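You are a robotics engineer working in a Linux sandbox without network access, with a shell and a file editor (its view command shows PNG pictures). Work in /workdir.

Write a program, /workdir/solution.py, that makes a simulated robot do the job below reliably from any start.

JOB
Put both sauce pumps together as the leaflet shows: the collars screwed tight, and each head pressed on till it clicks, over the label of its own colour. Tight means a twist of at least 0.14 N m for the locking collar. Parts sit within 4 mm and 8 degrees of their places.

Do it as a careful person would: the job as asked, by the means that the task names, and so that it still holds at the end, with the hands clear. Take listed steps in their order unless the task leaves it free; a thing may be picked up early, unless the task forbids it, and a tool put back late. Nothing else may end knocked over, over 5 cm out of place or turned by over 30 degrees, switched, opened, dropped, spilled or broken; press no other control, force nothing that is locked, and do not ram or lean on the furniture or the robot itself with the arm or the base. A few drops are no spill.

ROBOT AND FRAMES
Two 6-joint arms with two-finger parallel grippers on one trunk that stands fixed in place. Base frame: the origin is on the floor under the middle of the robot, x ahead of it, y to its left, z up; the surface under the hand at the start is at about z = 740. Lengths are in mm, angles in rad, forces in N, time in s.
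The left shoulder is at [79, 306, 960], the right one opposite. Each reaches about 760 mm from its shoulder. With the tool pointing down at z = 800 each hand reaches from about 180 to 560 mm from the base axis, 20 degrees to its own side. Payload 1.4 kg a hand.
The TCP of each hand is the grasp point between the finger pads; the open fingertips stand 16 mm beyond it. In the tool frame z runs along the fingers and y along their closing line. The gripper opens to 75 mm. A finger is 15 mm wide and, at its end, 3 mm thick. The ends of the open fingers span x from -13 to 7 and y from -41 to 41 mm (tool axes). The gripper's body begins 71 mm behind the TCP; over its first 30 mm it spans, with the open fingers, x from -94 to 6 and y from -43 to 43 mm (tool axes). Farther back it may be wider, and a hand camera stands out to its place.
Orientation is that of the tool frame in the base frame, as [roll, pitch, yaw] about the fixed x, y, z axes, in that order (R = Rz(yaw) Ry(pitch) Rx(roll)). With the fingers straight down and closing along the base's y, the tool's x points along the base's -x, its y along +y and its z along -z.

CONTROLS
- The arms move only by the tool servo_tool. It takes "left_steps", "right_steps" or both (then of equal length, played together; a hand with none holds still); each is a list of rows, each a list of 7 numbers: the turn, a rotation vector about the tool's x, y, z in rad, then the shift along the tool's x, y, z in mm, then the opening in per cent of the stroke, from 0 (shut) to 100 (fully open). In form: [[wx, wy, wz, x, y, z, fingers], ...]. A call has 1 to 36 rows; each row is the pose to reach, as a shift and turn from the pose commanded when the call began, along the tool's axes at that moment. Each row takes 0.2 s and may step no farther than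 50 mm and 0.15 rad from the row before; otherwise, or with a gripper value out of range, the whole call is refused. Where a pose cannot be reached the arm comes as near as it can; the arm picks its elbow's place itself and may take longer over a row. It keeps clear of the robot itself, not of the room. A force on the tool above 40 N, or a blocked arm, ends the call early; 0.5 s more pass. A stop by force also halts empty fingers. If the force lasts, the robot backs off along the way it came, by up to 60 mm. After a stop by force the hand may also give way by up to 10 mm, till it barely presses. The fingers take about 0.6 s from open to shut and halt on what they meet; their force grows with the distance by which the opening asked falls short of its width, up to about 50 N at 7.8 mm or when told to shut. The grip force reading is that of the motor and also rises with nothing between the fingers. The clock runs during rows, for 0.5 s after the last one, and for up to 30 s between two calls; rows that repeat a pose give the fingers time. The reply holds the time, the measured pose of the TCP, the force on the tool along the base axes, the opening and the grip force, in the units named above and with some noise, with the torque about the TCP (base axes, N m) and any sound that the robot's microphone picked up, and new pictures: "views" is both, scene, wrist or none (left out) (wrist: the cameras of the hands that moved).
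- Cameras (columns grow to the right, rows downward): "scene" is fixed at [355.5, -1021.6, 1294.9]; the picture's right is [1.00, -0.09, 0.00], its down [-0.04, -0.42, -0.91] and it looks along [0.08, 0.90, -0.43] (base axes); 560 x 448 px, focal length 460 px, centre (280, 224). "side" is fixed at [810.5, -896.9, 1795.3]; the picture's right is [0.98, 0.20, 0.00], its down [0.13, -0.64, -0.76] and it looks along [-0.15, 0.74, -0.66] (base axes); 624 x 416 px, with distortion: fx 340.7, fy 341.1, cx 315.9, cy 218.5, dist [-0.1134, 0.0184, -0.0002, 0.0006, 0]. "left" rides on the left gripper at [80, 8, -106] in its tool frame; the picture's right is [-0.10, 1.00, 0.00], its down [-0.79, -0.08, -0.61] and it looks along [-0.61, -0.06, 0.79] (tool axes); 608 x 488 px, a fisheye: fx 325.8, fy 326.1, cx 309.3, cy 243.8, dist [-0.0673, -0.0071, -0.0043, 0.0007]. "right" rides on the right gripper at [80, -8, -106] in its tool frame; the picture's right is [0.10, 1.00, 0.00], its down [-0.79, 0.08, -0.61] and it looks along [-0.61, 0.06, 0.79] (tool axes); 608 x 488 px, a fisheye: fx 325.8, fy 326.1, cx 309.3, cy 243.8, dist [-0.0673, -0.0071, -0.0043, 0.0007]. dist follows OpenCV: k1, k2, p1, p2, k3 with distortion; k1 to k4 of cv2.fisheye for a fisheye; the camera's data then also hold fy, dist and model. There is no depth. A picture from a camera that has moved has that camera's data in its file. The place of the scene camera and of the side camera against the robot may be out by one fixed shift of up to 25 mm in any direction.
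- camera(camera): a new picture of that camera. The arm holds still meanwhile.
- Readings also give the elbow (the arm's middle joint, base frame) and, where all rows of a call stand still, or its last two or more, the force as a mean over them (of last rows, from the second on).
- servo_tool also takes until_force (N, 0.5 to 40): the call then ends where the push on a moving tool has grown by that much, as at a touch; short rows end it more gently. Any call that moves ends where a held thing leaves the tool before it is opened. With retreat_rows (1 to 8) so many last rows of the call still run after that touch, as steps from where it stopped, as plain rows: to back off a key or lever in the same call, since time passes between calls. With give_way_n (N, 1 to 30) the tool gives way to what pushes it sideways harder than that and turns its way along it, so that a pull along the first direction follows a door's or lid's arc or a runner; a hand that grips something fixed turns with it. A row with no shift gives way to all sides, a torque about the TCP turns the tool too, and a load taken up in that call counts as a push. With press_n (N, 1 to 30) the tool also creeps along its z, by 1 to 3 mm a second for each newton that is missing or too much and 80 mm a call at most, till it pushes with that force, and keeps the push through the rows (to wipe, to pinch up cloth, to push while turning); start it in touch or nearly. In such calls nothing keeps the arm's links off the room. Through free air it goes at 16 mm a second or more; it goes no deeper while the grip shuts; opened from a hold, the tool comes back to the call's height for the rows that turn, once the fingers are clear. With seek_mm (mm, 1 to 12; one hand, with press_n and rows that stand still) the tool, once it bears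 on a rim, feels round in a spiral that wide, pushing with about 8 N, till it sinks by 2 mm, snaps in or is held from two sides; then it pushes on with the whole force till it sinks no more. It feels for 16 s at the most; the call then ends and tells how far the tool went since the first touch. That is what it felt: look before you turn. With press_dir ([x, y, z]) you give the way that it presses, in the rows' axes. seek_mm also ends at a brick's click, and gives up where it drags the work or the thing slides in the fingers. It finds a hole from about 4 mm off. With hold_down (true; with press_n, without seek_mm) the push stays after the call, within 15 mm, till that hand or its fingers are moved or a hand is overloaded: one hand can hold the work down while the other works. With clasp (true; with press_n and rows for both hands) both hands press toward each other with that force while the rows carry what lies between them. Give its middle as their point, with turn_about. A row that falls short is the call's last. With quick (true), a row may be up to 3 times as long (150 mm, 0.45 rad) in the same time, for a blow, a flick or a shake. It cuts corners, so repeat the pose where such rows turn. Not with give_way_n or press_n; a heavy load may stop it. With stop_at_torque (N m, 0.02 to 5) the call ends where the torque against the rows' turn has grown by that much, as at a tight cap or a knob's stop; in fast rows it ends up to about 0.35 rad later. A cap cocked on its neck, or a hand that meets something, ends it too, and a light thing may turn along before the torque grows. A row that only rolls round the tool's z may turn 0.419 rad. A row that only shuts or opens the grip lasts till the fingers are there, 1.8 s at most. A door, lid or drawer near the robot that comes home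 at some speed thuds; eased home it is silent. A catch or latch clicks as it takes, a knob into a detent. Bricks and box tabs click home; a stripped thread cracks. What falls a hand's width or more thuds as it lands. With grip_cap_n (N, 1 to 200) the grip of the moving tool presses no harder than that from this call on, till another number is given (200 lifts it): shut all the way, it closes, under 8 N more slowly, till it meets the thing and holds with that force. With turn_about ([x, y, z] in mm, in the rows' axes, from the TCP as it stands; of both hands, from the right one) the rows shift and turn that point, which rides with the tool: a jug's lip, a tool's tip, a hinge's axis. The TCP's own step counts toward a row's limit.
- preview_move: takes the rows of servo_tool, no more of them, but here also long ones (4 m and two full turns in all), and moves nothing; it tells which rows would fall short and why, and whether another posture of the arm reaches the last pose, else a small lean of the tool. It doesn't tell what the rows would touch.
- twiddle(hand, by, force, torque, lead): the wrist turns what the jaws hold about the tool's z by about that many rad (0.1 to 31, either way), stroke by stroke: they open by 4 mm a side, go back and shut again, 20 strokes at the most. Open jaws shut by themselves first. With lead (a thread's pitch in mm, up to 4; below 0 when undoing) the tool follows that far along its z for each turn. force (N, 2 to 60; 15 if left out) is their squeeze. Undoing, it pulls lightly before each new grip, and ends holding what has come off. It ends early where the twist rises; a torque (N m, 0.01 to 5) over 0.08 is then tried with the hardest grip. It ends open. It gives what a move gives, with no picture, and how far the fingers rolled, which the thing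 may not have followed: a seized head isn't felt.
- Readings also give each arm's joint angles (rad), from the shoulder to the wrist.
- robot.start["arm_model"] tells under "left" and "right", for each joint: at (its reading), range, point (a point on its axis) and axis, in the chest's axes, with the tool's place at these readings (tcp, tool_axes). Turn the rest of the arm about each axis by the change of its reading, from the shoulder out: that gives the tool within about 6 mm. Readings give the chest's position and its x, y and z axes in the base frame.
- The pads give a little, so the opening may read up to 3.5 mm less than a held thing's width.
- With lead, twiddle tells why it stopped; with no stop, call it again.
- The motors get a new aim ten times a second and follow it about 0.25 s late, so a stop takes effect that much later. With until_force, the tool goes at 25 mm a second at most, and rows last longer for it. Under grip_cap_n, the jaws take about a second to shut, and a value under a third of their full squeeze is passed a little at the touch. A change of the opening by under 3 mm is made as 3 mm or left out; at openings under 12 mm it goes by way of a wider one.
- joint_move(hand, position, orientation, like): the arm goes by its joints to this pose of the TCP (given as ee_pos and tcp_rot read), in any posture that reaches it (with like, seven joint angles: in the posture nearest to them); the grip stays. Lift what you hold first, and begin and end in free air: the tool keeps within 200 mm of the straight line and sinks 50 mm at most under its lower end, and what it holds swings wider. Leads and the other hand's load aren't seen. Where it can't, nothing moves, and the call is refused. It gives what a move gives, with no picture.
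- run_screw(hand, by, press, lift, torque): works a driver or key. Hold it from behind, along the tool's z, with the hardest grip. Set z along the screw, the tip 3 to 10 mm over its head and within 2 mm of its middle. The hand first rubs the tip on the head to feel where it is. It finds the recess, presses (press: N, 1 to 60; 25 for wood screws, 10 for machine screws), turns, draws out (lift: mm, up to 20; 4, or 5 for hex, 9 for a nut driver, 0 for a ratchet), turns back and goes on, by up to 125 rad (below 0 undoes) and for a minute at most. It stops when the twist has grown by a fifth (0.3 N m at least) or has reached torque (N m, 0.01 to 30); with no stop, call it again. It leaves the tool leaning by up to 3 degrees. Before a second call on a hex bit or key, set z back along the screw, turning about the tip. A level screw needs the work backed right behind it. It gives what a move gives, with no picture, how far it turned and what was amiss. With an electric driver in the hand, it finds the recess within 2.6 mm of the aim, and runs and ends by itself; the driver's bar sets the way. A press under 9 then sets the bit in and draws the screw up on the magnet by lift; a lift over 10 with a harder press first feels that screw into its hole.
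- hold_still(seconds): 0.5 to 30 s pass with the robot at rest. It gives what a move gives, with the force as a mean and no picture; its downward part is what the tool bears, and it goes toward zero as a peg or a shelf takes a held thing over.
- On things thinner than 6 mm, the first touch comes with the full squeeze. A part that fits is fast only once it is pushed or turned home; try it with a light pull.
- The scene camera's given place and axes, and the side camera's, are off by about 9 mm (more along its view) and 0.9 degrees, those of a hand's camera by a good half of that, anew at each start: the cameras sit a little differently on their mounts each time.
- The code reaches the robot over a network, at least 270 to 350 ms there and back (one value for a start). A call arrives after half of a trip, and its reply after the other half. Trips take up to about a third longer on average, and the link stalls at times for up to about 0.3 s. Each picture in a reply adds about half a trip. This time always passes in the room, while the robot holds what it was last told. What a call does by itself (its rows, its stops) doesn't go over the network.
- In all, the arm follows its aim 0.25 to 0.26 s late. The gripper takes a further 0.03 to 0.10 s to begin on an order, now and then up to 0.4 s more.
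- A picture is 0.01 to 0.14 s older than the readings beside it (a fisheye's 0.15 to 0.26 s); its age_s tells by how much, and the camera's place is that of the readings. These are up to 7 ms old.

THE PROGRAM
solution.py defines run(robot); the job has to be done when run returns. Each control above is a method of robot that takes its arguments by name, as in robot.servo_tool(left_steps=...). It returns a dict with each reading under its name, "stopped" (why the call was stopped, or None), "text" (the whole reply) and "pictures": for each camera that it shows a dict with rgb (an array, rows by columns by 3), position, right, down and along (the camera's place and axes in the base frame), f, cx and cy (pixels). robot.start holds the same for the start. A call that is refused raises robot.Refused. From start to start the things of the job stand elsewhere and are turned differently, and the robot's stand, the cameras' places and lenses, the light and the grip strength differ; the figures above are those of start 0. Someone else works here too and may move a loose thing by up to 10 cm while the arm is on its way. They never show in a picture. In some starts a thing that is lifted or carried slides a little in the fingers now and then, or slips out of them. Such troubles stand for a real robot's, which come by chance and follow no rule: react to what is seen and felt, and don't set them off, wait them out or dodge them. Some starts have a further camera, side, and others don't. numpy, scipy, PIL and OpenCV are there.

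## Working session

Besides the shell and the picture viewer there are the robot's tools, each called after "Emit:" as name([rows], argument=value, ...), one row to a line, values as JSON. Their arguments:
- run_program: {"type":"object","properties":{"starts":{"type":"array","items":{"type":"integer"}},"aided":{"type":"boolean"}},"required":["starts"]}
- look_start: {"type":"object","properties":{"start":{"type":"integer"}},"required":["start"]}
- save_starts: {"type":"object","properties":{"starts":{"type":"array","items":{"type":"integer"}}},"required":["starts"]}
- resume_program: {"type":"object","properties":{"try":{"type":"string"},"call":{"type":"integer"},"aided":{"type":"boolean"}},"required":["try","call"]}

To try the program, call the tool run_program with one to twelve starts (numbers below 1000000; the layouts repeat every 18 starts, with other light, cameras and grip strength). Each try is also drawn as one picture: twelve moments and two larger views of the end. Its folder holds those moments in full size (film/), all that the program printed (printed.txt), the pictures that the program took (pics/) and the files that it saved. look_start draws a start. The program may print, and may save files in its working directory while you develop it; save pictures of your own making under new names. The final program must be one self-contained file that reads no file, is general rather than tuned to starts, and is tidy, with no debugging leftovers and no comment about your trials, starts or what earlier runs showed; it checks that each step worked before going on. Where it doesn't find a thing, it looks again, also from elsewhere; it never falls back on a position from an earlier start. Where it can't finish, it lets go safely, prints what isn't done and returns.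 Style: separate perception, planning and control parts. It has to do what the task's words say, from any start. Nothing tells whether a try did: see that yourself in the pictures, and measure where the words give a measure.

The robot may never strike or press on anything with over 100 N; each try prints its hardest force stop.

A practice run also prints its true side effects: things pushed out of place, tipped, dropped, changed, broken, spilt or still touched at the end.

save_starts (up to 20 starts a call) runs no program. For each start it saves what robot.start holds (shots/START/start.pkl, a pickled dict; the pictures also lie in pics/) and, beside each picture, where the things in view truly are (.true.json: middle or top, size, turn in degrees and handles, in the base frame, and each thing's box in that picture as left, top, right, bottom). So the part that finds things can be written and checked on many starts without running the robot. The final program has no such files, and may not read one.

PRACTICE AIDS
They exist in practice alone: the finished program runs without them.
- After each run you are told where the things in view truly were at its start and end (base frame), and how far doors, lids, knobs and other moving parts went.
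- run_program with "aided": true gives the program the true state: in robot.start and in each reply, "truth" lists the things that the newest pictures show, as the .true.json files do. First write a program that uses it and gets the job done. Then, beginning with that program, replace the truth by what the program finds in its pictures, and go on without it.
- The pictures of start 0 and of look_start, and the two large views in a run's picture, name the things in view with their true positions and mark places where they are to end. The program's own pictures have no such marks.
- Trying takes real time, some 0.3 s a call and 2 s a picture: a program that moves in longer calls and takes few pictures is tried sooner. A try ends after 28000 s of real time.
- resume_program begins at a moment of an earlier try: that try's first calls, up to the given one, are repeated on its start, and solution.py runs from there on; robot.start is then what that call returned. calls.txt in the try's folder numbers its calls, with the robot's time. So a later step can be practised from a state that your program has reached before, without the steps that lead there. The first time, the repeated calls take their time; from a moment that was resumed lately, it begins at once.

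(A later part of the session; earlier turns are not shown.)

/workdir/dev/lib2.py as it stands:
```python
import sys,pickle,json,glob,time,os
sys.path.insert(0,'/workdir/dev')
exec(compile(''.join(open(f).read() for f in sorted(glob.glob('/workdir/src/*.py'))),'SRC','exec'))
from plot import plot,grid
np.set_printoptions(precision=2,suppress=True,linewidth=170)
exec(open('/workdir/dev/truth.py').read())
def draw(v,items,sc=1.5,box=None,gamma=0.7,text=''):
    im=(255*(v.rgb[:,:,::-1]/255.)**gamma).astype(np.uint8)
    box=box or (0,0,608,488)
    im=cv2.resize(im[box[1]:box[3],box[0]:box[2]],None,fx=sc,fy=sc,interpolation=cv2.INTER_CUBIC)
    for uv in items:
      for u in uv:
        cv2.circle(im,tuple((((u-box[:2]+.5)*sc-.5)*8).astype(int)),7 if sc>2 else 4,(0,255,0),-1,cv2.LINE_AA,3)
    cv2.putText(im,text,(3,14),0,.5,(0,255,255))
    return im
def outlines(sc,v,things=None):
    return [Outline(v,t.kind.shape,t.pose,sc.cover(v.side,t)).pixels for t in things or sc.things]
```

```bash
cd /workdir && cat src/k_fitter.py src/l_job.py src/h_grips.py
```

```text
# ======================================================================
# Control: taking parts and putting them in
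# ======================================================================

HOVER = 7.0
UNTOUCHED = spread(0.1, 0.1, 0.002, 0.002)
TOUCHED = spread(0.5, 0.7, 0.01, 0.01)


def aim_weights(kind):
    """How many mm of miss at the mouth each part of a twist counts for."""
    return np.diag([1, 1, 0.3, 14, 14, 80 / kind.folds if kind.folds else 3])


# How a part goes in: into which of the parts before it, through a mouth how high on that one, how deep, from how far
# above it is brought, with which pushes in turn, how far short still counts as home, and how loose its support is.
Fitting = namedtuple("Fitting", "support mouth depth clear forces short wobble")
FIRM, SHAKY = spread(0.2, 0.2, 0.003, 0.006), spread(0.3, 1.0, 0.015, 0.001)
FITTINGS = {JAR: Fitting(None, 50, 44, 16, (3, 6), 2.5, FIRM), LID: Fitting(JAR, 105, 6, 16, (6, 12, 20), 0.8, 0 * FIRM),
            BARREL: Fitting(LID, 14, 80, 16, (4, 8), 2.0, FIRM), SPRING: Fitting(BARREL, 110, 36, 16, (0, 2), 10, FIRM),
            PISTON: Fitting(BARREL, 110, 44, 16, (2, 6, 10), 2.0, FIRM), COLLAR: Fitting(PISTON, 75, 31, 29, (3, 6), 2.5, SHAKY),
            **{kind: Fitting(PISTON, 88, 11, 16, (8, 16, 25), 1.5, SHAKY) for kind in HEADS.values()}}


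class Seat:
    """Where a part goes: down through the mouth of its support."""

    def __init__(self, kind, colour, stand, stack):
        self.fitting, self.stack = FITTINGS[kind], list(stack)
        self.support = next((part for part in stack if part.kind is self.fitting.support), stand)
        self.mouth = np.array([BAY_X[colour] * (self.support is stand), 0, self.fitting.mouth])
        self.depth, self.turn = self.fitting.depth, 0.0

    def at(self, height):
        """The part's pose with its foot so far above the mouth."""
        return upright(*(apply(self.support.pose, self.mouth) + EZ * height), yaw_of(self.support.pose) + self.turn)

    def offset(self, part):
        """Where the part's foot is from the mouth."""
        return part.pose[:3, 3] - self.at(0)[:3, 3]


class Fitter:
    """Picks parts up and sets them into their seats, by eye."""

    def __init__(self, scene, hands, eyes):
        self.scene, self.hands, self.eyes = scene, hands, eyes

    def pick_up(self, part, leg):
        hand, lift = self.hands[leg.arm.side], lift_for(part.kind)

        def target(height):
            return shifted(part.pose @ leg.grip, EZ * height)

        hand.opening = min(leg.hold.width + SPARE_OPENING, FULL_OPENING)
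        hand.partner.withdraw()
        above = hand.arm.joints_for(target(lift))
        hand.travel(Space(self.scene, hand.arm).raised(above, max(TABLE + 150 - target(lift)[2, 3], 30)))
        self.eyes.look(hand, part)
        hand.travel(hand.arm.joints_for(target(lift)))
        self.eyes.look(hand, part)
        hand.settle(target(lift), PAD, 2.0, np.diag([1, 1, 0.3, 35, 35, 35]))
        hand.slide(target(0))
        self.eyes.look(hand, part)
        hand.settle(target(0), PAD, 1.3)
        self.grip(hand, part, leg.hold)
        hand.slide(shifted(hand.arm.tool, EZ * 25))
        self.scene.loosen(part, spread(0.5, 0.5, 0.01, 0.01))
        self.eyes.look(hand, part)

    def grip(self, hand, part, hold):
        """Shuts the fingers on a part, which the pads then centre and square."""
        hand.set_opening(0, grip_cap_n=hold.force)
        if not -5 < hand.arm.stance.opening - hold.width < 2.5:
            raise Snag(f"the fingers did not close on the {part.kind.name}")
        self.scene.hand_over(part, hand.arm)
        self.scene.loosen(part, part.give(0.5, 2.0, 0.5, 0.05, 0.02, 0.05))
        centre = part.place[:3, :3] @ (EZ * (hold.height + 5))
        self.scene.insist(part, np.r_[EY, np.cross(centre, EY)], -(part.place[:3, 3] + centre)[1], 0.3)
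        for axis in part.place[:3, :3].T:
            if abs(axis[1]) < 0.3 and (len(hold.azimuths) == 2 or axis @ part.place[:3, 2] > 0.9):
                self.scene.insist(part, np.r_[0, 0, 0, np.cross(axis, EY)], -axis[1], 0.012)

    def measure(self, hand, watcher, part, seat, touched=False):
        """Looks at the part and its seat with both cameras."""
        self.scene.loosen(part, TOUCHED if touched else UNTOUCHED)
        if touched and seat.stack:
            self.scene.jostle(seat.stack, seat.stack[0].pose[:3, 3], spread(0.6, 0.02, 0.001, 0.01))
            self.scene.loosen(seat.support, seat.fitting.wobble)
        for eye in filter(None, (watcher, hand)):
            self.eyes.look(eye, seat.support, part)

    def take_aim(self, hand, part, seat, within):
        """Puts the part on the shoulder's arc through the mouth, a little over it."""
        arc = hand.arc(part.pose[:3, 3])
        along_arc = np.eye(6) - np.outer(arc * (1, 1, 0, 1, 1, 1), np.eye(6)[2])
        target = nudged(seat.at(0), arc * HOVER) @ inverse(part.place)
        hand.settle(target, part.place[:3, 3], within, aim_weights(part.kind) @ along_arc)

    def lower(self, hand, part, seat, height, force=None):
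        return hand.slide(seat.at(height) @ inverse(part.place), 0.25, force, part.place[:3, 3])

    def dip(self, hand, part, seat, depth):
        hand.dip(part.pose[:3, 3], depth)

    def bring(self, hand, part, seat):
        """Carries a part to just above its seat; gives the hand that watches it there, if any can."""
        hand.travel(hand.arm.joints_for(seat.at(seat.fitting.clear) @ inverse(part.place)))
        seated = seat.at(-seat.depth) @ inverse(part.place)
        reserved = hand.arm.hand_bulk(seated, hand.arm.stance.opening) + hand.arm.links_at(hand.arm.joints_for(seated))
        watcher = self.eyes.watch(hand, seat.at(5)[:3, 3], (part, seat.support, *seat.stack), reserved)
        self.measure(hand, watcher, part, seat, True)
        return watcher

    def enter(self, hand, watcher, part, seat):
        """Gets the part's foot into the mouth."""
        for _ in range(8):
            self.take_aim(hand, part, seat, 2.0)
            self.measure(hand, watcher, part, seat)
            self.take_aim(hand, part, seat, 0.6)
            self.dip(hand, part, seat, seat.offset(part)[2] + 8)
            reached = seat.offset(part)[2]
            self.measure(hand, watcher, part, seat, True)
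            if max(reached, seat.offset(part)[2]) < -min(seat.depth / 5, 2.8):
                return
            hand.slide(shifted(hand.arm.tool, EZ * (HOVER + 7 - seat.offset(part)[2])))
        raise Snag(f"the {part.kind.name} does not go in")

    def push_home(self, hand, watcher, part, seat):
        """Takes a part that has entered down to its seat, harder each time that it falls short."""
        if seat.depth > 20:
            self.lower(hand, part, seat, 12 - seat.depth, 0)
            self.measure(hand, watcher, part, seat, True)
        for force in seat.fitting.forces:
            self.lower(hand, part, seat, -seat.depth, (0, force))
            self.measure(hand, watcher, part, seat, True)
            if seat.offset(part)[2] < seat.fitting.short - seat.depth:
                return
        raise Snag(f"the {part.kind.name} does not go home")

    def let_go(self, hand, part, hold):
        hand.relax()
        self.scene.hand_over(part, None)
        hand.set_opening(hold.width + RELEASE_OPENING)
        hand.slide(shifted(hand.arm.tool, EZ * lift_for(part.kind)))
        self.scene.loosen(part, spread(1.0, 1.5, 0.015, 0.02))

    def set_in(self, part, seat):
        leg, _ = plan_leg(self.scene, part, seat.at(-seat.depth), seat.depth + seat.fitting.clear, seat.stack)
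        hand = self.hands[leg.arm.side]
        seat.turn += yaw_of(leg.goal) - yaw_of(seat.at(0))
        self.pick_up(part, leg)
        watcher = self.bring(hand, part, seat)
        self.enter(hand, watcher, part, seat)
        return hand, watcher, leg

    def install(self, part, seat):
        hand, watcher, leg = self.set_in(part, seat)
        self.push_home(hand, watcher, part, seat)
        self.let_go(hand, part, leg.hold)
        if part.kind is SPRING:
            self.scene.put(part, seat.at(-104), spread(0.5, 0.5, 0.001, 0.001))
        self.measure(hand, watcher, part, seat, True)
        if watcher:
            watcher.withdraw()


# ======================================================================
# The job
# ======================================================================

class Job:
    def __init__(self, robot):
        self.scene = Scene(robot.start)
        self.hands = {side: Hand(robot, self.scene, side) for side in SIDES}
        self.hands["left"].partner, self.hands["right"].partner = self.hands["right"], self.hands["left"]
        self.eyes = Eyes(self.scene, self.hands)
        self.fitter = Fitter(self.scene, self.hands, self.eyes)
        self.stacks = {colour: [] for colour in BAY_X}

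    def seat_for(self, kind, colour):
        return Seat(kind, colour, self.eyes.stand, self.stacks[colour])

    def part_for(self, kind, colour):
        """Of the loose parts of a kind, the one on this bay's side."""
        fitted = [part for stack in self.stacks.values() for part in stack]
        loose = [thing for thing in self.scene.things if thing.kind is kind and thing not in fitted]
        if not loose:
            raise Snag(f"no {kind.name} was found")
        sideways = self.eyes.stand.pose[1, 0] * BAY_X[colour]
        return max(loose, key=lambda part: part.pose[1, 3] * sideways)

    def step(self, kind, colour):
        part = self.part_for(kind, colour)
        self.fitter.install(part, self.seat_for(kind, colour))
        self.stacks[colour].append(part)


# ======================================================================
# Planning: grips, and which arm takes a part where
# ======================================================================

# A way to hold a part: the fingertips' height over its foot, its width between the pads, the squeeze,
# the sides to take it from, and what it costs to use this hold.
Hold = namedtuple("Hold", "height width force azimuths cost", defaults=[0])
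ALL_ROUND = tuple(np.radians(range(0, 360, 15)))
ACROSS, ALONG = (np.pi / 2, -np.pi / 2), (0, np.pi)
BESIDE_SPOUT = tuple(side + np.radians(turn) for side in ACROSS for turn in range(-45, 46, 15))
HOLDS = {JAR: [Hold(80, 58, 18, ACROSS)], LID: [Hold(7, 58, 25, ACROSS), Hold(15.5, 50, 25, ALONG, 2)],
         BARREL: [Hold(95, 26, 30, ALL_ROUND)], SPRING: [Hold(44, 17.6, 15, ALL_ROUND)],
         PISTON: [Hold(60, 12.1, 25, ALL_ROUND)], COLLAR: [Hold(3, 37.6, 25, ALL_ROUND)],
         **{kind: [Hold(6, 29.6, 45, BESIDE_SPOUT)] for kind in HEADS.values()}}
PITCHES = np.radians([0, 10, 20, 30, 40, 50, -10, -20, -30, -40])
SPARE_OPENING = 22.0
RELEASE_OPENING = 12.0

# An arm's trip with a part: the grip is the tool's pose in the part's frame, the goal the part's pose at the end.
Leg = namedtuple("Leg", "arm hold grip goal cost")


def grip_of(hold, azimuth, pitch):
    turn = tool_turn(azimuth, pitch)
    lowest = ((FINGERTIP_CORNERS - PAD) @ turn[2]).min()
    return pose(EZ * (hold.height - lowest) - turn @ PAD, turn)


def alike_poses(kind, place):
    """All poses in which an upright part looks the same."""
    count = kind.folds or len(ALL_ROUND)
    return np.array([place @ upright(0, 0, 0, 2 * np.pi * k / count) for k in range(count)])


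class Stop:
    """Prices tool poses at which an arm takes or leaves a part, coming from so many mm above."""

    def __init__(self, scene, arm, part, rise, spare, ignored=()):
        self.arm, self.rise, self.spare = arm, rise, spare
        self.space = Space(scene, arm, (part, *ignored), with_other_arm=False)
        self.space.load = []
        self.known = {}

    def strain(self, tools):
        """Grows as the joints near their ends; infinite beyond."""
        raised = tools.copy()
        raised[..., 2, 3] += self.rise
        joints = self.arm.joints_for(tools)
        leeway = np.minimum(self.arm.kinematics.leeway(joints), self.arm.kinematics.leeway(self.arm.joints_for(raised)))
        return np.where(leeway > LEEWAY, 0.12 / np.maximum(leeway, LEEWAY) + 0.05 * joints[..., 5] ** 2, np.inf)

    def crowding(self, tool, hold):
        """Grows as the arm nears other things; infinite where it would touch them."""
        key = tool.round(3).tobytes()
            opening = min(hold.width + self.spare, FULL_OPENING)
            gap = min(self.space.clearance(self.arm.joints_for(shifted(tool, EZ * up)), opening, 12)
                      for up in (0, min(self.rise, 30)))
            self.known[key] = ((12 - gap) / 5) ** 2 if gap > 1 else np.inf


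def best_leg(kind, place, taking, goals, leaving):
    """The cheapest way for an arm to take a part from a place to one of some goals, or None."""
    holds, grips = zip(*((hold, grip_of(hold, azimuth, pitch)) for hold in HOLDS[kind]
                         for azimuth in hold.azimuths for pitch in PITCHES))
    grips = np.array(grips)
    starts, ends = place @ grips, goals @ grips[:, None]
    slants = np.arccos(np.clip(-starts[:, 2, 2], -1, 1)) ** 2 + np.arccos(np.clip(-grips[:, 2, 2], -1, 1)) ** 2
    costs = (2.5 * slants + taking.strain(starts) + [hold.cost for hold in holds])[:, None] + leaving.strain(ends)
    best = None
    for k, g in zip(*np.unravel_index(np.argsort(costs, axis=None), costs.shape)):
        if costs[k, g] >= (best.cost if best else np.inf):
            break
        cost = costs[k, g] + taking.crowding(starts[k], holds[k])
        cost += leaving.crowding(ends[k, g], holds[k]) if cost < np.inf else 0
        if cost < (best.cost if best else np.inf):
            best = Leg(leaving.arm, holds[k], grips[k], goals[g], cost)
    return best


def free_spots(scene, part, count):
    """Clear, level places between and on the trays, the nearest to both arms first."""
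    corners = np.vstack([tray_corners(tray) for tray in trays_of(scene)])[:, :2]
    edges = ConvexHull(corners).equations
    grid = np.array(list(itertools.product(*(np.arange(low, high, 25) for low, high in zip(corners.min(0), corners.max(0))))))
    grid = grid[(grid @ edges[:, :2].T + edges[:, 2]).max(1) < -45]
    reach = np.max([np.linalg.norm(grid - arm.kinematics.base[:2], axis=1) for arm in scene.arms.values()], axis=0)
    others = Space(scene, scene.arms["left"], (part,)).things
    room = drum(55, 0, 110)
    spots = []
    for x, y in grid[np.argsort(reach)]:
        spot = standing(scene, upright(x, y, 0))
        if all(np.linalg.norm((spot - other)[:2, 3]) > 40 for other in spots) and Bulk([(room, spot)]).gap(others, 1) > 0:
            spots.append(spot)
        if len(spots) == count:
            break
    return spots


def lift_for(kind):
    """How far an open hand starts above its grip on a part."""
    return kind.height - HOLDS[kind][0].height + 12


def plan_leg(scene, part, seat, rise, ignored, arms=None):
    """The next leg on a part's way to its seat, and whether it ends there; if not, it ends at a spot to change grip."""
    kind, goals = part.kind, alike_poses(part.kind, seat)
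    taking = {arm: Stop(scene, arm, part, lift_for(kind), SPARE_OPENING) for arm in scene.arms.values()}
    seating = {arm: Stop(scene, arm, part, rise, RELEASE_OPENING, ignored) for arm in arms or scene.arms.values()}

    def cheapest(legs):
        return min(filter(None, legs), key=lambda leg: leg.cost, default=None)

    direct = cheapest(best_leg(kind, part.pose, taking[arm], goals, seating[arm]) for arm in seating)
    best, least = direct, direct.cost if direct else np.inf
    if least > 7:
        turns = np.arange(0, 2 * np.pi / kind.folds, np.pi / 6) if kind.folds else [0]
        for spot, yaw in itertools.product(free_spots(scene, part, 6), turns):
            spot = spot @ upright(0, 0, 0, yaw)
            second = cheapest(best_leg(kind, spot, taking[arm], goals, seating[arm]) for arm in seating)
            if second and second.cost + 3 < least:
                first = cheapest(best_leg(kind, part.pose, stop, alike_poses(kind, spot), stop) for stop in taking.values())
                if first and first.cost + second.cost + 2 < least:
                    best, least = first, first.cost + second.cost + 2
    if best is None:
        raise Snag(f"no grip takes the {kind.name} to its place")
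    return best, best is direct
```

```bash
cd /workdir && cat src/e_scene.py
```

```text
# ======================================================================
# Perception: one Kalman filter over the arms' errors and the things' poses
# ======================================================================

SIDES = ("left", "right")
# The read joints, how hard each is driven (-1 to 1), and the fingers' opening.
Stance = namedtuple("Stance", "joints drive opening")
# An arm's errors: its joints' offsets, play and sag, the twists of its base and camera, and a rest that drifts.
OFFSET, PLAY, SAG, BASE, MOUNT, REST = (slice(k, k + 6) for k in range(0, 36, 6))
USUAL_ERRORS = np.r_[np.zeros(6), -0.0036, -0.0014, -0.0008, -0.0019, -0.0023, -0.0014, 0, 0, 0, 0.008, 0.018, 0,
                     np.zeros(18)]
ERROR_SPREAD = np.r_[0.012, 0.014, 0.017, 0.05, 0.035, 0.045, np.full(6, 0.0008), 0, 0.001, 0.001, 0.008, 0.01, 0,
                     8, 8, 9, 0.02, 0.022, 0, 4.5, 4, 5, 0.006, 0.006, 0.006, 1.1, 1.1, 1.1, 0.004, 0.004, 0.004]
SHAPE_ERROR = np.diag(np.square([0.12, 0.12, 0.12, 0.002, 0.002, 0.002]))
SCALE_ERROR = 0.009
GOOD_FIT = 0.33


def spread(level, vertical, tilt, yaw):
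    """The covariance of a twist."""
    return np.diag(np.square([level, level, vertical, tilt, tilt, yaw]))


NUDGE = spread(2.5, 0.1, 0.002, 0.04)
ASTRAY = spread(4, 4, 0.014, 0.014)


class Arm:
    """Where an arm's hand and camera truly are, from its readings and the errors learnt so far."""

    def __init__(self, side, start, slot):
        self.side, self.slot = side, slot
        self.kinematics = Kinematics(start["arm_model"][side], np.array(start["chest position"]))
        self.errors = USUAL_ERRORS.copy()
        self.lens = View(start["pictures"][side], side, None)
        self.mount = inverse(read_tool(start, side)) @ self.lens.camera
        self.stance = Stance(self.kinematics.solve(read_tool(start, side)), np.zeros(6), start[side + "_grip_width"])
        self.abode = self.stance.joints
        self.refresh()

    def refresh(self):
        joints, drive, _ = self.stance
        self.load = self.kinematics.gravity(joints)
        self.bias = self.errors[OFFSET] + self.errors[SAG] * self.load
        self.footing = nudged(pose(self.kinematics.base), self.errors[BASE]) @ pose(-self.kinematics.base)
        tool, points, axes = self.kinematics.forward(joints + self.bias + self.errors[PLAY] * drive)
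        self.points, self.axes = apply(self.footing, points), axes @ self.footing[:3, :3].T
        self.tool = nudged(self.footing @ tool, self.errors[REST])
        self.eye = nudged(self.mount, self.errors[MOUNT])

    def joint_rates(self):
        """The twist about the base frame's origin for a turn of each joint."""
        return np.vstack([np.cross(self.points, self.axes).T, self.axes.T])

    def rates(self, of_camera):
        """The twist of the tool or the camera about the base frame's origin for each of the errors."""
        joints = self.joint_rates()
        mount = about(-apply(self.tool, self.eye[:3, 3])) @ block_diag(*[self.tool[:3, :3]] * 2)
        return np.hstack([joints, joints * self.stance.drive, joints * self.load, about(-self.points[0]),
                          mount * of_camera, about(-self.tool[:3, 3])])

    def joints_for(self, tools):
        return self.kinematics.solve(inverse(self.footing) @ tools) - self.bias

    def tool_at(self, joints):
        return self.footing @ self.kinematics.tool(joints + self.bias)

    def hand_bulk(self, tool, opening):
        return gripper_bulk(tool, opening) + Bulk([(CAMERA_STALK, tool), (CAMERA_BODY, tool @ self.eye)])

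    def links_at(self, joints):
        _, points, axes = self.kinematics.forward(joints + self.bias)
        return link_bulk(apply(self.footing, points), axes)

    def bulk(self):
        return self.hand_bulk(self.tool, self.stance.opening) + self.links_at(self.stance.joints)


def read_tool(reply, side):
    roll, pitch, yaw = reply[side + "_tcp_rot"]
    return pose(reply[side + "_ee_pos"], rotation(EZ * yaw) @ rotation(EY * pitch) @ rotation(EX * roll))


class Thing:
    """A thing on the table; while an arm holds it, its place is counted in that tool's frame."""

    def __init__(self, kind, place, slot):
        self.kind, self.place, self.slot = kind, place, slot
        self.holder = None
        self.lost = False
        self.freedom = NUDGE

    @property
    def pose(self):
        return self.holder.tool @ self.place if self.holder else self.place

    @property
    def middle(self):
        return apply(self.pose, EZ * self.kind.height / 2)

    def bulk(self):
        return self.kind.shape.bulk(self.pose)

    def give(self, *amounts):
        """The covariance of the held thing's twist, if it gives by such amounts (tool axes) between the pads."""
        root = about(self.place[:3, 3] - PAD) * amounts
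        return root @ root.T

    def slack(self):
        """How the thing may have moved unnoticed."""
        return self.give(2.5, 0.2, 2.5, 0.005, 0.06, 0.02) if self.holder else self.freedom


class Scene:
    """All that is known of the arms and the things, with the covariance of it."""

    def __init__(self, start):
        size = len(ERROR_SPREAD)
        self.arms = {side: Arm(side, start, slice(k * size, (k + 1) * size)) for k, side in enumerate(SIDES)}
        self.covariance = np.diag(np.tile(ERROR_SPREAD, 2) ** 2)
        self.things = []
        self.clutter = Bulk()

    def stances(self):
        return {side: arm.stance for side, arm in self.arms.items()}

    def take_stances(self, stances):
        """Takes new readings. An arm's rest of error wanders a little with each move, and fades as it goes elsewhere."""
        for side, stance in stances.items():
            arm = self.arms[side]
            rest = np.arange(len(self.covariance))[arm.slot][REST]
            away = np.linalg.norm(stance.joints - arm.abode)
            if away > 0.2:
                kept, arm.abode = np.exp(-away / 0.7), stance.joints
                arm.errors[REST] *= kept
                self.covariance[rest] *= kept
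                self.covariance[:, rest] *= kept
                wander = 1 - kept ** 2
            else:
                wander = np.linalg.norm(stance.joints - arm.stance.joints) + 0.004 * np.abs(stance.drive - arm.stance.drive).sum()
            self.covariance[rest, rest] += wander * ERROR_SPREAD[REST] ** 2
            arm.stance = stance
            arm.refresh()

    def add(self, kind, place, covariance):
        thing = Thing(kind, place, slice(len(self.covariance), len(self.covariance) + 6))
        self.covariance = block_diag(self.covariance, covariance)
        self.things.append(thing)
        return thing

    def put(self, thing, place, covariance):
        """Forgets what was known of a thing's pose, for this."""
        thing.place, thing.holder, thing.lost = place, None, False
        self.covariance[thing.slot] = self.covariance[:, thing.slot] = 0
        self.covariance[thing.slot, thing.slot] = covariance

    def loosen(self, thing, covariance):
        self.covariance[thing.slot, thing.slot] += covariance

    def jostle(self, things, pivot, covariance):
        """Allows that some things have moved together, by a twist about a pivot."""
        rates = np.zeros((len(self.covariance), 6))
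        for thing in things:
            rates[thing.slot] = about(thing.pose[:3, 3] - pivot)
        self.covariance += rates @ covariance @ rates.T

    def hand_over(self, thing, holder):
        """From now on the thing rides with an arm's tool or, with None, stays where it is."""
        place, rates = thing.pose, self._rates(thing)
        if holder:
            rates[:, holder.slot] -= holder.rates(False)
        rates = about(place[:3, 3]) @ rates
        if holder:
            rates, place = block_diag(*[holder.tool[:3, :3].T] * 2) @ rates, inverse(holder.tool) @ place
        change = np.eye(len(self.covariance))
        change[thing.slot] = rates
        self.covariance = change @ self.covariance @ change.T
        thing.place, thing.holder = place, holder

    def _rates(self, thing):
        """A thing's twist about the base frame's origin for each number of the filter's state."""
        rates = np.zeros((6, len(self.covariance)))
        rates[:, thing.slot] = about(-thing.pose[:3, 3])
        if thing.holder:
            rates[:, thing.slot] = rates[:, thing.slot] @ block_diag(*[thing.holder.tool[:3, :3]] * 2)
            rates[:, thing.holder.slot] = thing.holder.rates(False)
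        return rates

    def doubt_between(self, thing, other, point):
        """The covariance of the point's shift on one thing against the other."""
        rates = (about(point) @ (self._rates(thing) - self._rates(other)))[:3]
        return rates @ self.covariance @ rates.T

    def _absorb(self, rates, information, evidence):
        across = self.covariance @ rates.T
        gain = across @ np.linalg.inv(np.eye(len(rates)) + information @ rates @ across)
        self.covariance = self.covariance - gain @ information @ across.T
        self.covariance = (self.covariance + self.covariance.T) / 2
        change = gain @ evidence
        for arm in self.arms.values():
            arm.errors += change[arm.slot]
            arm.refresh()
        for thing in self.things:
            thing.place = nudged(thing.place, change[thing.slot])

    def insist(self, thing, weights, amount, noise):
        """Takes it as known, within noise, that the weighted sum of the thing's own twist is that amount."""
        rates = np.zeros((1, len(self.covariance)))
        rates[0, thing.slot] = weights
        self._absorb(rates, np.array([[noise ** -2]]), np.array([amount * noise ** -2]))

    def relate(self, thing, other, place, noise):
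        """Takes it as known, within the noise of each part of a twist, that the thing has this pose against the other."""
        rates = about(thing.pose[:3, 3]) @ (self._rates(thing) - self._rates(other))
        information = np.diag(np.array(noise, float) ** -2)
        self._absorb(rates, information, information @ difference(place, thing.pose))

    def _absorb_fit(self, rates, fit, sight=np.zeros(3)):
        """Learns from a fit, allowing that the shape is not exact and that its size tells its distance only so well."""
        depth = np.r_[SCALE_ERROR * sight, 0, 0, 0]
        damping = np.linalg.inv(np.eye(6) + fit.information @ (SHAPE_ERROR + np.outer(depth, depth)))
        self._absorb(rates, damping @ fit.information, damping @ fit.evidence)

    def cover(self, side, but=()):
        """What may hide things from an arm's camera."""
        pieces = list(self.clutter.pieces)
        for arm in self.arms.values():
            pieces += (gripper_bulk(arm.tool, arm.stance.opening) if arm.side == side else arm.bulk()).pieces
        return Bulk(pieces + [piece for thing in self.things if thing not in but and not thing.lost
                              for piece in thing.bulk().pieces])

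    def aim(self, view):
        """Sets the view's camera where the filter has it."""
        self.take_stances(view.stances)
        arm = self.arms[view.side]
        view.camera = arm.tool @ arm.eye
        view.cover = gripper_bulk(arm.tool, arm.stance.opening)
        return arm

    def _rates_in(self, view, thing):
        """A thing's twist against a view's camera for each number of the filter's state."""
        arm = self.aim(view)
        rates = self._rates(thing)
        rates[:, arm.slot] -= arm.rates(True)
        return about(thing.pose[:3, 3]) @ rates

    def fit(self, view, thing, looser=np.zeros((6, 6))):
        """Fits a thing in a view without learning from it."""
        rates = self._rates_in(view, thing)
        covariance = rates @ self.covariance @ rates.T + rates[:, thing.slot] @ looser @ rates[:, thing.slot].T
        return fit_shape(view, thing.kind.shape, thing.pose, covariance + SHAPE_ERROR, self.cover(view.side, [thing]))

    def take_bearings(self, view, things):
        """Allows that the view's camera is farther off than expected, if all these things together fit better so."""
        arm = self.aim(view)
        origin = pose(arm.tool[:3, 3])
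        group = Group([(thing.kind.shape, inverse(origin) @ thing.pose) for thing in things])
        rates = about(origin[:3, 3] - things[0].pose[:3, 3]) @ self._rates_in(view, things[0])
        expected = rates @ self.covariance @ rates.T + SHAPE_ERROR
        near, far = (fit_shape(view, group, origin, covariance, self.cover(view.side, things))
                     for covariance in (expected, expected + ASTRAY))
        fit = far if (far.quality - near.quality) * far.extent > 4 else near
        if fit.quality > GOOD_FIT:
            damping = np.linalg.inv(np.eye(6) + fit.information @ spread(0.8, 0.8, 0.003, 0.003))
            information = damping @ fit.information
            if fit.twist @ information @ np.linalg.solve(np.eye(6) + expected @ information, fit.twist) > 14:
                self.covariance[arm.slot, arm.slot][REST, REST] += ASTRAY
            self._absorb(rates, information, damping @ fit.evidence)
        return fit

    def seen_at(self, view, thing, place):
        """Learns that a thing shows roughly at this place in a view."""
        rates, information = self._rates_in(view, thing), np.linalg.inv(spread(3, 3, 0.015, 0.01))
        self._absorb(rates, information, information @ difference(place, thing.pose))

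    def doubt_again(self):
        """Keeps the estimates but forgets how sure it was of the arms, to go over the same views once more."""
        size = 2 * len(ERROR_SPREAD)
        self.covariance = block_diag(np.diag(np.tile(ERROR_SPREAD, 2) ** 2) / 4, self.covariance[size:, size:])

    def study_fingers(self, view):
        """Learns from the fingers in a view how its camera sits on the hand."""
        arm = self.aim(view)
        rates = np.zeros((6, len(self.covariance)))
        rates[:, arm.slot] = about(arm.tool[:3, 3]) @ (arm.rates(False) - arm.rates(True))
        fit = fit_shape(view, fingers_shape(arm.stance.opening), arm.tool, rates @ self.covariance @ rates.T, Bulk())
        if fit.quality > 0.45:
            self._absorb_fit(rates, fit)
        return fit

    def study(self, view, things, shifty=()):
        """Learns from how these things show in a view, one after the other; gives their fits.

        The shifty ones are also looked for some way off, and taken to have moved if they fit better there.
        """
        fits = {}
        for thing in things:
            if not thing.lost:
                fits[thing] = self.fit(view, thing)
                if thing in shifty and fits[thing].quality < 0.75:
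                    elsewhere = self.fit(view, thing, thing.slack())
                    if (elsewhere.quality - max(fits[thing].quality, GOOD_FIT) - 0.04) * elsewhere.extent > 8:
                        self.loosen(thing, thing.slack())
                        fits[thing] = elsewhere
                if fits[thing].quality > GOOD_FIT:
                    self._absorb_fit(self._rates_in(view, thing), fits[thing], thing.pose[:3, 3] - view.camera[:3, 3])
        self.aim(view)
        return fits
```

```bash
cd /workdir && cat src/g_plan.py; cat dev/vw.py; ls runs runs/027_start0 | head -80
```

```text
# ======================================================================
# Planning: routes, lookouts and grips
# ======================================================================

ROBOT_BODY = Bulk((solid, np.eye(4)) for solid in (block((-200, -440, 835), (150, 440, 893), 30.0),
                                                   drum(75, 893, 1750, spacing=30.0)))
TRAVEL_MARGIN = 22.0
ARM_MARGIN = 28.0
LEEWAY = 0.05
HAND_EXTREMES = np.array([(0, 40, 16, 1), (0, -40, 16, 1), (80, 0, -106, 1), (-44, 0, -205, 1)])


class Snag(Exception):
    """A step did not go as planned."""


class NoRoute(Snag):
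    """An arm cannot get to a posture."""


def outward(side):
    return 1 if side == "left" else -1


def tool_turn(azimuth, pitch, lean=0.0):
    """Fingers down, the camera behind them as seen along azimuth; pitch swings the fingers ahead."""
    return rotation(EZ * azimuth) @ rotation(-EY * pitch) @ rotation(EX * lean) @ FINGERS_DOWN


def posture(arm, radius, bearing, z, pitch=0.0, roll=0.0, lean=0.0):
    """The joints that put the tool at a radius and bearing from the arm's base; bearings grow outward."""
    bearing, roll, lean = (angle * outward(arm.side) for angle in (bearing, roll, lean))
    position = arm.kinematics.base * (1, 1, 0) + (radius * np.cos(bearing), radius * np.sin(bearing), z)
    return arm.kinematics.solve(pose(position, tool_turn(bearing, pitch, lean) @ rotation(-EZ * roll)))


def parked(arm):
    return posture(arm, 280, 0.35, 1010, 0.15)


def survey_postures(arm):
    return [posture(arm, *numbers) for numbers in (
        (265, 0.45, 975, -0.1, 0.0, 0.0), (375, 0.55, 1000, 0.15, -0.4, 0.1), (430, 0.05, 1000, 0.35, 0.3, 0.0),
        (270, -0.1, 975, -0.08, -0.3, 0.15), (330, -0.4, 1000, 0.1, 0.8, -0.2), (440, -0.55, 1000, 0.3, -0.3, 0.0),
        (400, -0.95, 1010, 0.3, 0.2, -0.1), (290, -0.9, 990, 0.0, -0.2, 0.1))]


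class Space:
    """The room that one arm has to move in, with what it carries."""

    def __init__(self, scene, arm, ignored=(), with_other_arm=True, reserved=Bulk(), floor=TABLE - 6):
        self.arm, self.floor = arm, floor
        self.things = Bulk(scene.clutter.pieces + [piece for thing in scene.things for piece in thing.bulk().pieces
                                                   if not (thing.holder is arm or thing.lost or thing in ignored)])
        self.other_arm = Bulk(piece for other in scene.arms.values() if other is not arm and with_other_arm
                              for piece in other.bulk().pieces) + reserved
        self.load = [(solid, thing.place) for thing in scene.things if thing.holder is arm
                     for solid in thing.kind.shape.solids]
        self.far_edge = far_edge(scene)

    def clearance(self, joints, opening, enough=TRAVEL_MARGIN):
        """The least gap between the arm in that posture and all else, but no more than enough."""
        tool = self.arm.tool_at(joints)
        hand, links = self.arm.hand_bulk(tool, opening), self.arm.links_at(joints)
        body = Bulk(hand.pieces[2 * len(FINGER):] + links.pieces[1:])
        hand = hand + Bulk((solid, tool @ place) for solid, place in self.load)
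        enough = min(enough, body.lowest() - TABLE - TRAY_FLOOR, hand.lowest() - self.floor)
        if self.far_edge is not None:
            enough = min(enough, -(hand.corners() @ self.far_edge[:3]).max() - self.far_edge[3])
        enough = (hand + Bulk(links.pieces[1:])).gap(self.things, enough)
        enough = hand.gap(ROBOT_BODY, enough + 10) - 10
        return (hand + links).gap(self.other_arm, enough + ARM_MARGIN) - ARM_MARGIN

    def raised(self, joints, rise):
        """The posture with the tool higher, and nearer the base if it has to be."""
        tool = self.arm.tool_at(joints)
        inward = unit((self.arm.kinematics.base - tool[:3, 3]) * (1, 1, 0))
        options = self.arm.joints_for(np.array([shifted(tool, EZ * rise + inward * back) for back in range(0, 260, 20)]))
        usable = self.arm.kinematics.leeway(options) > min(LEEWAY, self.arm.kinematics.leeway(joints))
        return options[usable.argmax()] if usable.any() else joints

    def route(self, goal, opening):
        """Postures from where the arm is to the goal, as clear of everything as its two ends allow."""
        if not self.arm.kinematics.leeway(goal) > -0.02:
            raise NoRoute(f"the {self.arm.side} arm cannot reach there")
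        start = self.arm.stance.joints
        ends = [(self.arm.tool_at(joints)[:3, 3], self.clearance(joints, opening)) for joints in (start, goal)]
        ways = [[start, goal]] + [[start, self.raised(start, up), self.raised(goal, down), goal]
                                  for up, down in ((40, 40), (100, 20), (20, 100), (100, 100), (180, 180))]
        drawn_in = [np.r_[joints[0], parked(self.arm)[1:5], joints[5]] for joints in (start, goal)]
        ways += [[start, self.raised(start, rise), *drawn_in, self.raised(goal, rise), goal] for rise in (60, 160)]
        best, least = None, 12.0
        for way in ways:
            path, shortfall = through(way, 0.035), 0.0
            for joints in path[1:-1]:
                position = self.arm.tool_at(joints)[:3, 3]
                need = min(TRAVEL_MARGIN, *(gap - 2 + 0.25 * np.linalg.norm(position - end) for end, gap in ends))
                shortfall = max(shortfall, need - self.clearance(joints, opening, need))
                if shortfall >= least:
                    break
            if shortfall < least:
                best, least = path, shortfall
            if least < 0.1:
                break
        if best is None:
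            raise NoRoute(f"the {self.arm.side} arm has no clear route")
        return best

    def lookouts(self, point, opening, worth, count, cover=Bulk(), nearest=130.0):
        """Clear postures from which the arm's camera has the point in sight past the cover, the worthiest first.

        worth rates the vectors from the point to the camera.
        """
        arm, chance, size = self.arm, np.random.default_rng(1), 120000
        heights, azimuths = chance.uniform(0.1, 1.0, size), chance.uniform(-np.pi, np.pi, size)
        offsets = np.c_[np.sqrt(1 - heights ** 2)[:, None] * np.c_[np.cos(azimuths), np.sin(azimuths)], heights]
        offsets *= chance.uniform(nearest, 380, (size, 1))
        along = unit(np.c_[chance.uniform(-1.6, 1.6, (size, 2)), -np.ones(size)])
        across = unit(np.cross(along, np.c_[chance.normal(size=(size, 2)), np.zeros(size)]))
        tools = np.tile(np.eye(4), (size, 1, 1))
        tools[:, :3, :3] = np.stack([np.cross(across, along), across, along], -1)
        tools[:, :3, 3] = point + offsets - tools[:, :3, :3] @ arm.eye[:3, 3]
        seen = np.einsum("nij,ni->nj", tools[:, :3, :3], point - tools[:, :3, 3])
        arm.lens.camera = arm.eye
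        joints = arm.joints_for(tools)
        usable = np.flatnonzero(arm.lens.in_frame(arm.lens.project(seen), 75) & (arm.kinematics.leeway(joints) > 0.12))
        usable = usable[~gripper_bulk(np.eye(4), opening).hides(arm.eye[:3, 3], seen[usable], 16)]
        usable = usable[~cover.hides(point, point + offsets[usable], 7)]
        centred = unit(seen[usable] - arm.eye[:3, 3]) @ arm.eye[:3, 2]
        left, found = usable[np.argsort(-worth(offsets[usable]) * centred)], []
        for _ in range(600):
            if not len(left) or len(found) == count:
                break
            shortfall = TRAVEL_MARGIN - 4 - self.clearance(joints[left[0]], opening)
            if shortfall <= 0:
                found.append(joints[left[0]])
                left = left[np.linalg.norm(offsets[left] - offsets[left[0]], axis=1) > 45]
            else:
                moves = np.einsum("nij,kj->nki", tools[left, :3] - tools[left[0], :3], HAND_EXTREMES)
                left = left[np.linalg.norm(moves, axis=2).max(1) > 15 + shortfall]
        return found


def through(postures, step):
    """A dense path through some postures."""
    path = [postures[0]]
    for start, end in zip(postures, postures[1:]):
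        path.extend(np.linspace(start, end, 1 + max(1, int(np.ceil(np.abs(end - start).max() / step))))[1:])
    return path


def tray_corners(tray):
    return apply(tray.pose, np.c_[rounded_rectangle(*TRAY_HALF), np.zeros(4)])


def far_edge(scene):
    """The plane behind the trays, leaning back like the leaflet that stands there."""
    trays = trays_of(scene)
    if len(trays) < 2:
        return None
    away = unit(np.cross(trays[0].pose[:3, 3] - trays[1].pose[:3, 3], EZ))
    away *= np.sign(away[0])
    reach = max((tray_corners(tray) @ away).max() for tray in trays) + 90
    normal = unit(away - 0.4 * EZ)
    return np.r_[normal, -normal @ (away * reach + EZ * TABLE)]
# usage: vw.py run n1,n2,.. [half-size] [scale] [overlay 0/1] [cols]
exec(open('/workdir/dev/lib2.py').read())
ALLK={k.name:k for k in (STAND,*TRAYS.values(),JAR,LID,BARREL,SPRING,PISTON,COLLAR,*HEADS.values())}
def load_looks(run):
    d=glob.glob(f'/workdir/runs/{run}*')[0];L=pickle.load(open(d+'/looks.pkl','rb'))
    pics=sorted(glob.glob(d+'/pics/*.png'),key=lambda f:int(os.path.basename(f).split('_')[0]))
    if 'k' in L[0]:
        for l in L: l['file']=pics[l['k']]
    else:
        for l,p in zip(L,pics[-len(L):]): l['file']=p
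    return {l['n']:l for l in L}
def view_of(l):
    f,c,dist=l['lens']
    v=View(dict(rgb=cv2.imread(l['file'])[:,:,::-1],f=f[0],fy=f[1],cx=c[0],cy=c[1],dist=dist,position=l['camera'][:3,3],right=l['camera'][:3,0],down=l['camera'][:3,1],along=l['camera'][:3,2]),l['side'],None)
    return v
def cover_of(l,but):
    return Bulk([pc for i,(n,p,fo,lost,h) in enumerate(l['things']) if i!=but and not lost for pc in ALLK[n].shape.bulk(p).pieces]+[pc for t,o in l['tools'].values() for pc in gripper_bulk(t,o).pieces])
def show(l,half=90,sc=2.5,overlay=1):
    v=view_of(l);fo=[(n,p) for n,p,f,_,h in l['things'] if f]
    held=[(n,p) for n,p,f,_,h in l['things'] if h]
    items=[Outline(v,ALLK[n].shape,p,cover_of(l,i)).pixels for i,(n,p,f,lost,h) in enumerate(l['things']) if not lost] if overlay else []
    box=None
    if half and fo:
        n,p=(held or fo)[-1];u=v.project(apply(p,EZ*(8 if held else ALLK[n].height*float(os.environ.get("ZF",.6)))));u=np.clip(u,(half,half*.8),(608-half,488-half*.8)).astype(int)
        box=(u[0]-half,u[1]-int(half*.8),u[0]+half,u[1]+int(half*.8))
    return draw(v,items,sc,box,0.7,'%d %s'%(l['n'],l['side']))
if __name__=='__main__':
    a=sys.argv;L=load_looks(a[1]);half=int(a[3]) if len(a)>3 else 90;sc=float(a[4]) if len(a)>4 else 2.5
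    ov=[int(c) for c in a[5]] if len(a)>5 else [1]
    cv2.imwrite('/workdir/v/a.jpg',grid([show(L[int(n)],half,sc,o) for n in a[2].split(',') for o in ov],int(a[6]) if len(a)>6 else 2),[1,88])
runs:
002_start0
003_start0
004_start0
005_start8
006_start0
006_start5
007_start0
008_start0
008_start15
008_start4
009_start1
009_start10
009_start3
009_start7
010_start0
011_start0
011_start1
011_start2
011_start3
011_start4
011_start5
011_start6
011_start7
011_start8
012_start0
013_start0
014_start0
015_start0
016_start0
017_start0
018_start0
019_start0
020_start0
021_start0
022_start0
023_start0
024_start0
025_start0
026_start0
027_start0

runs/027_start0:
calls.txt
ck_130.pkl
ck_178.pkl
ck_217.pkl
ck_254.pkl
ck_291.pkl
ck_331.pkl
ck_373.pkl
ck_406.pkl
film
film.png
log.txt
looks.pkl
pics
printed.txt
solution.py
```

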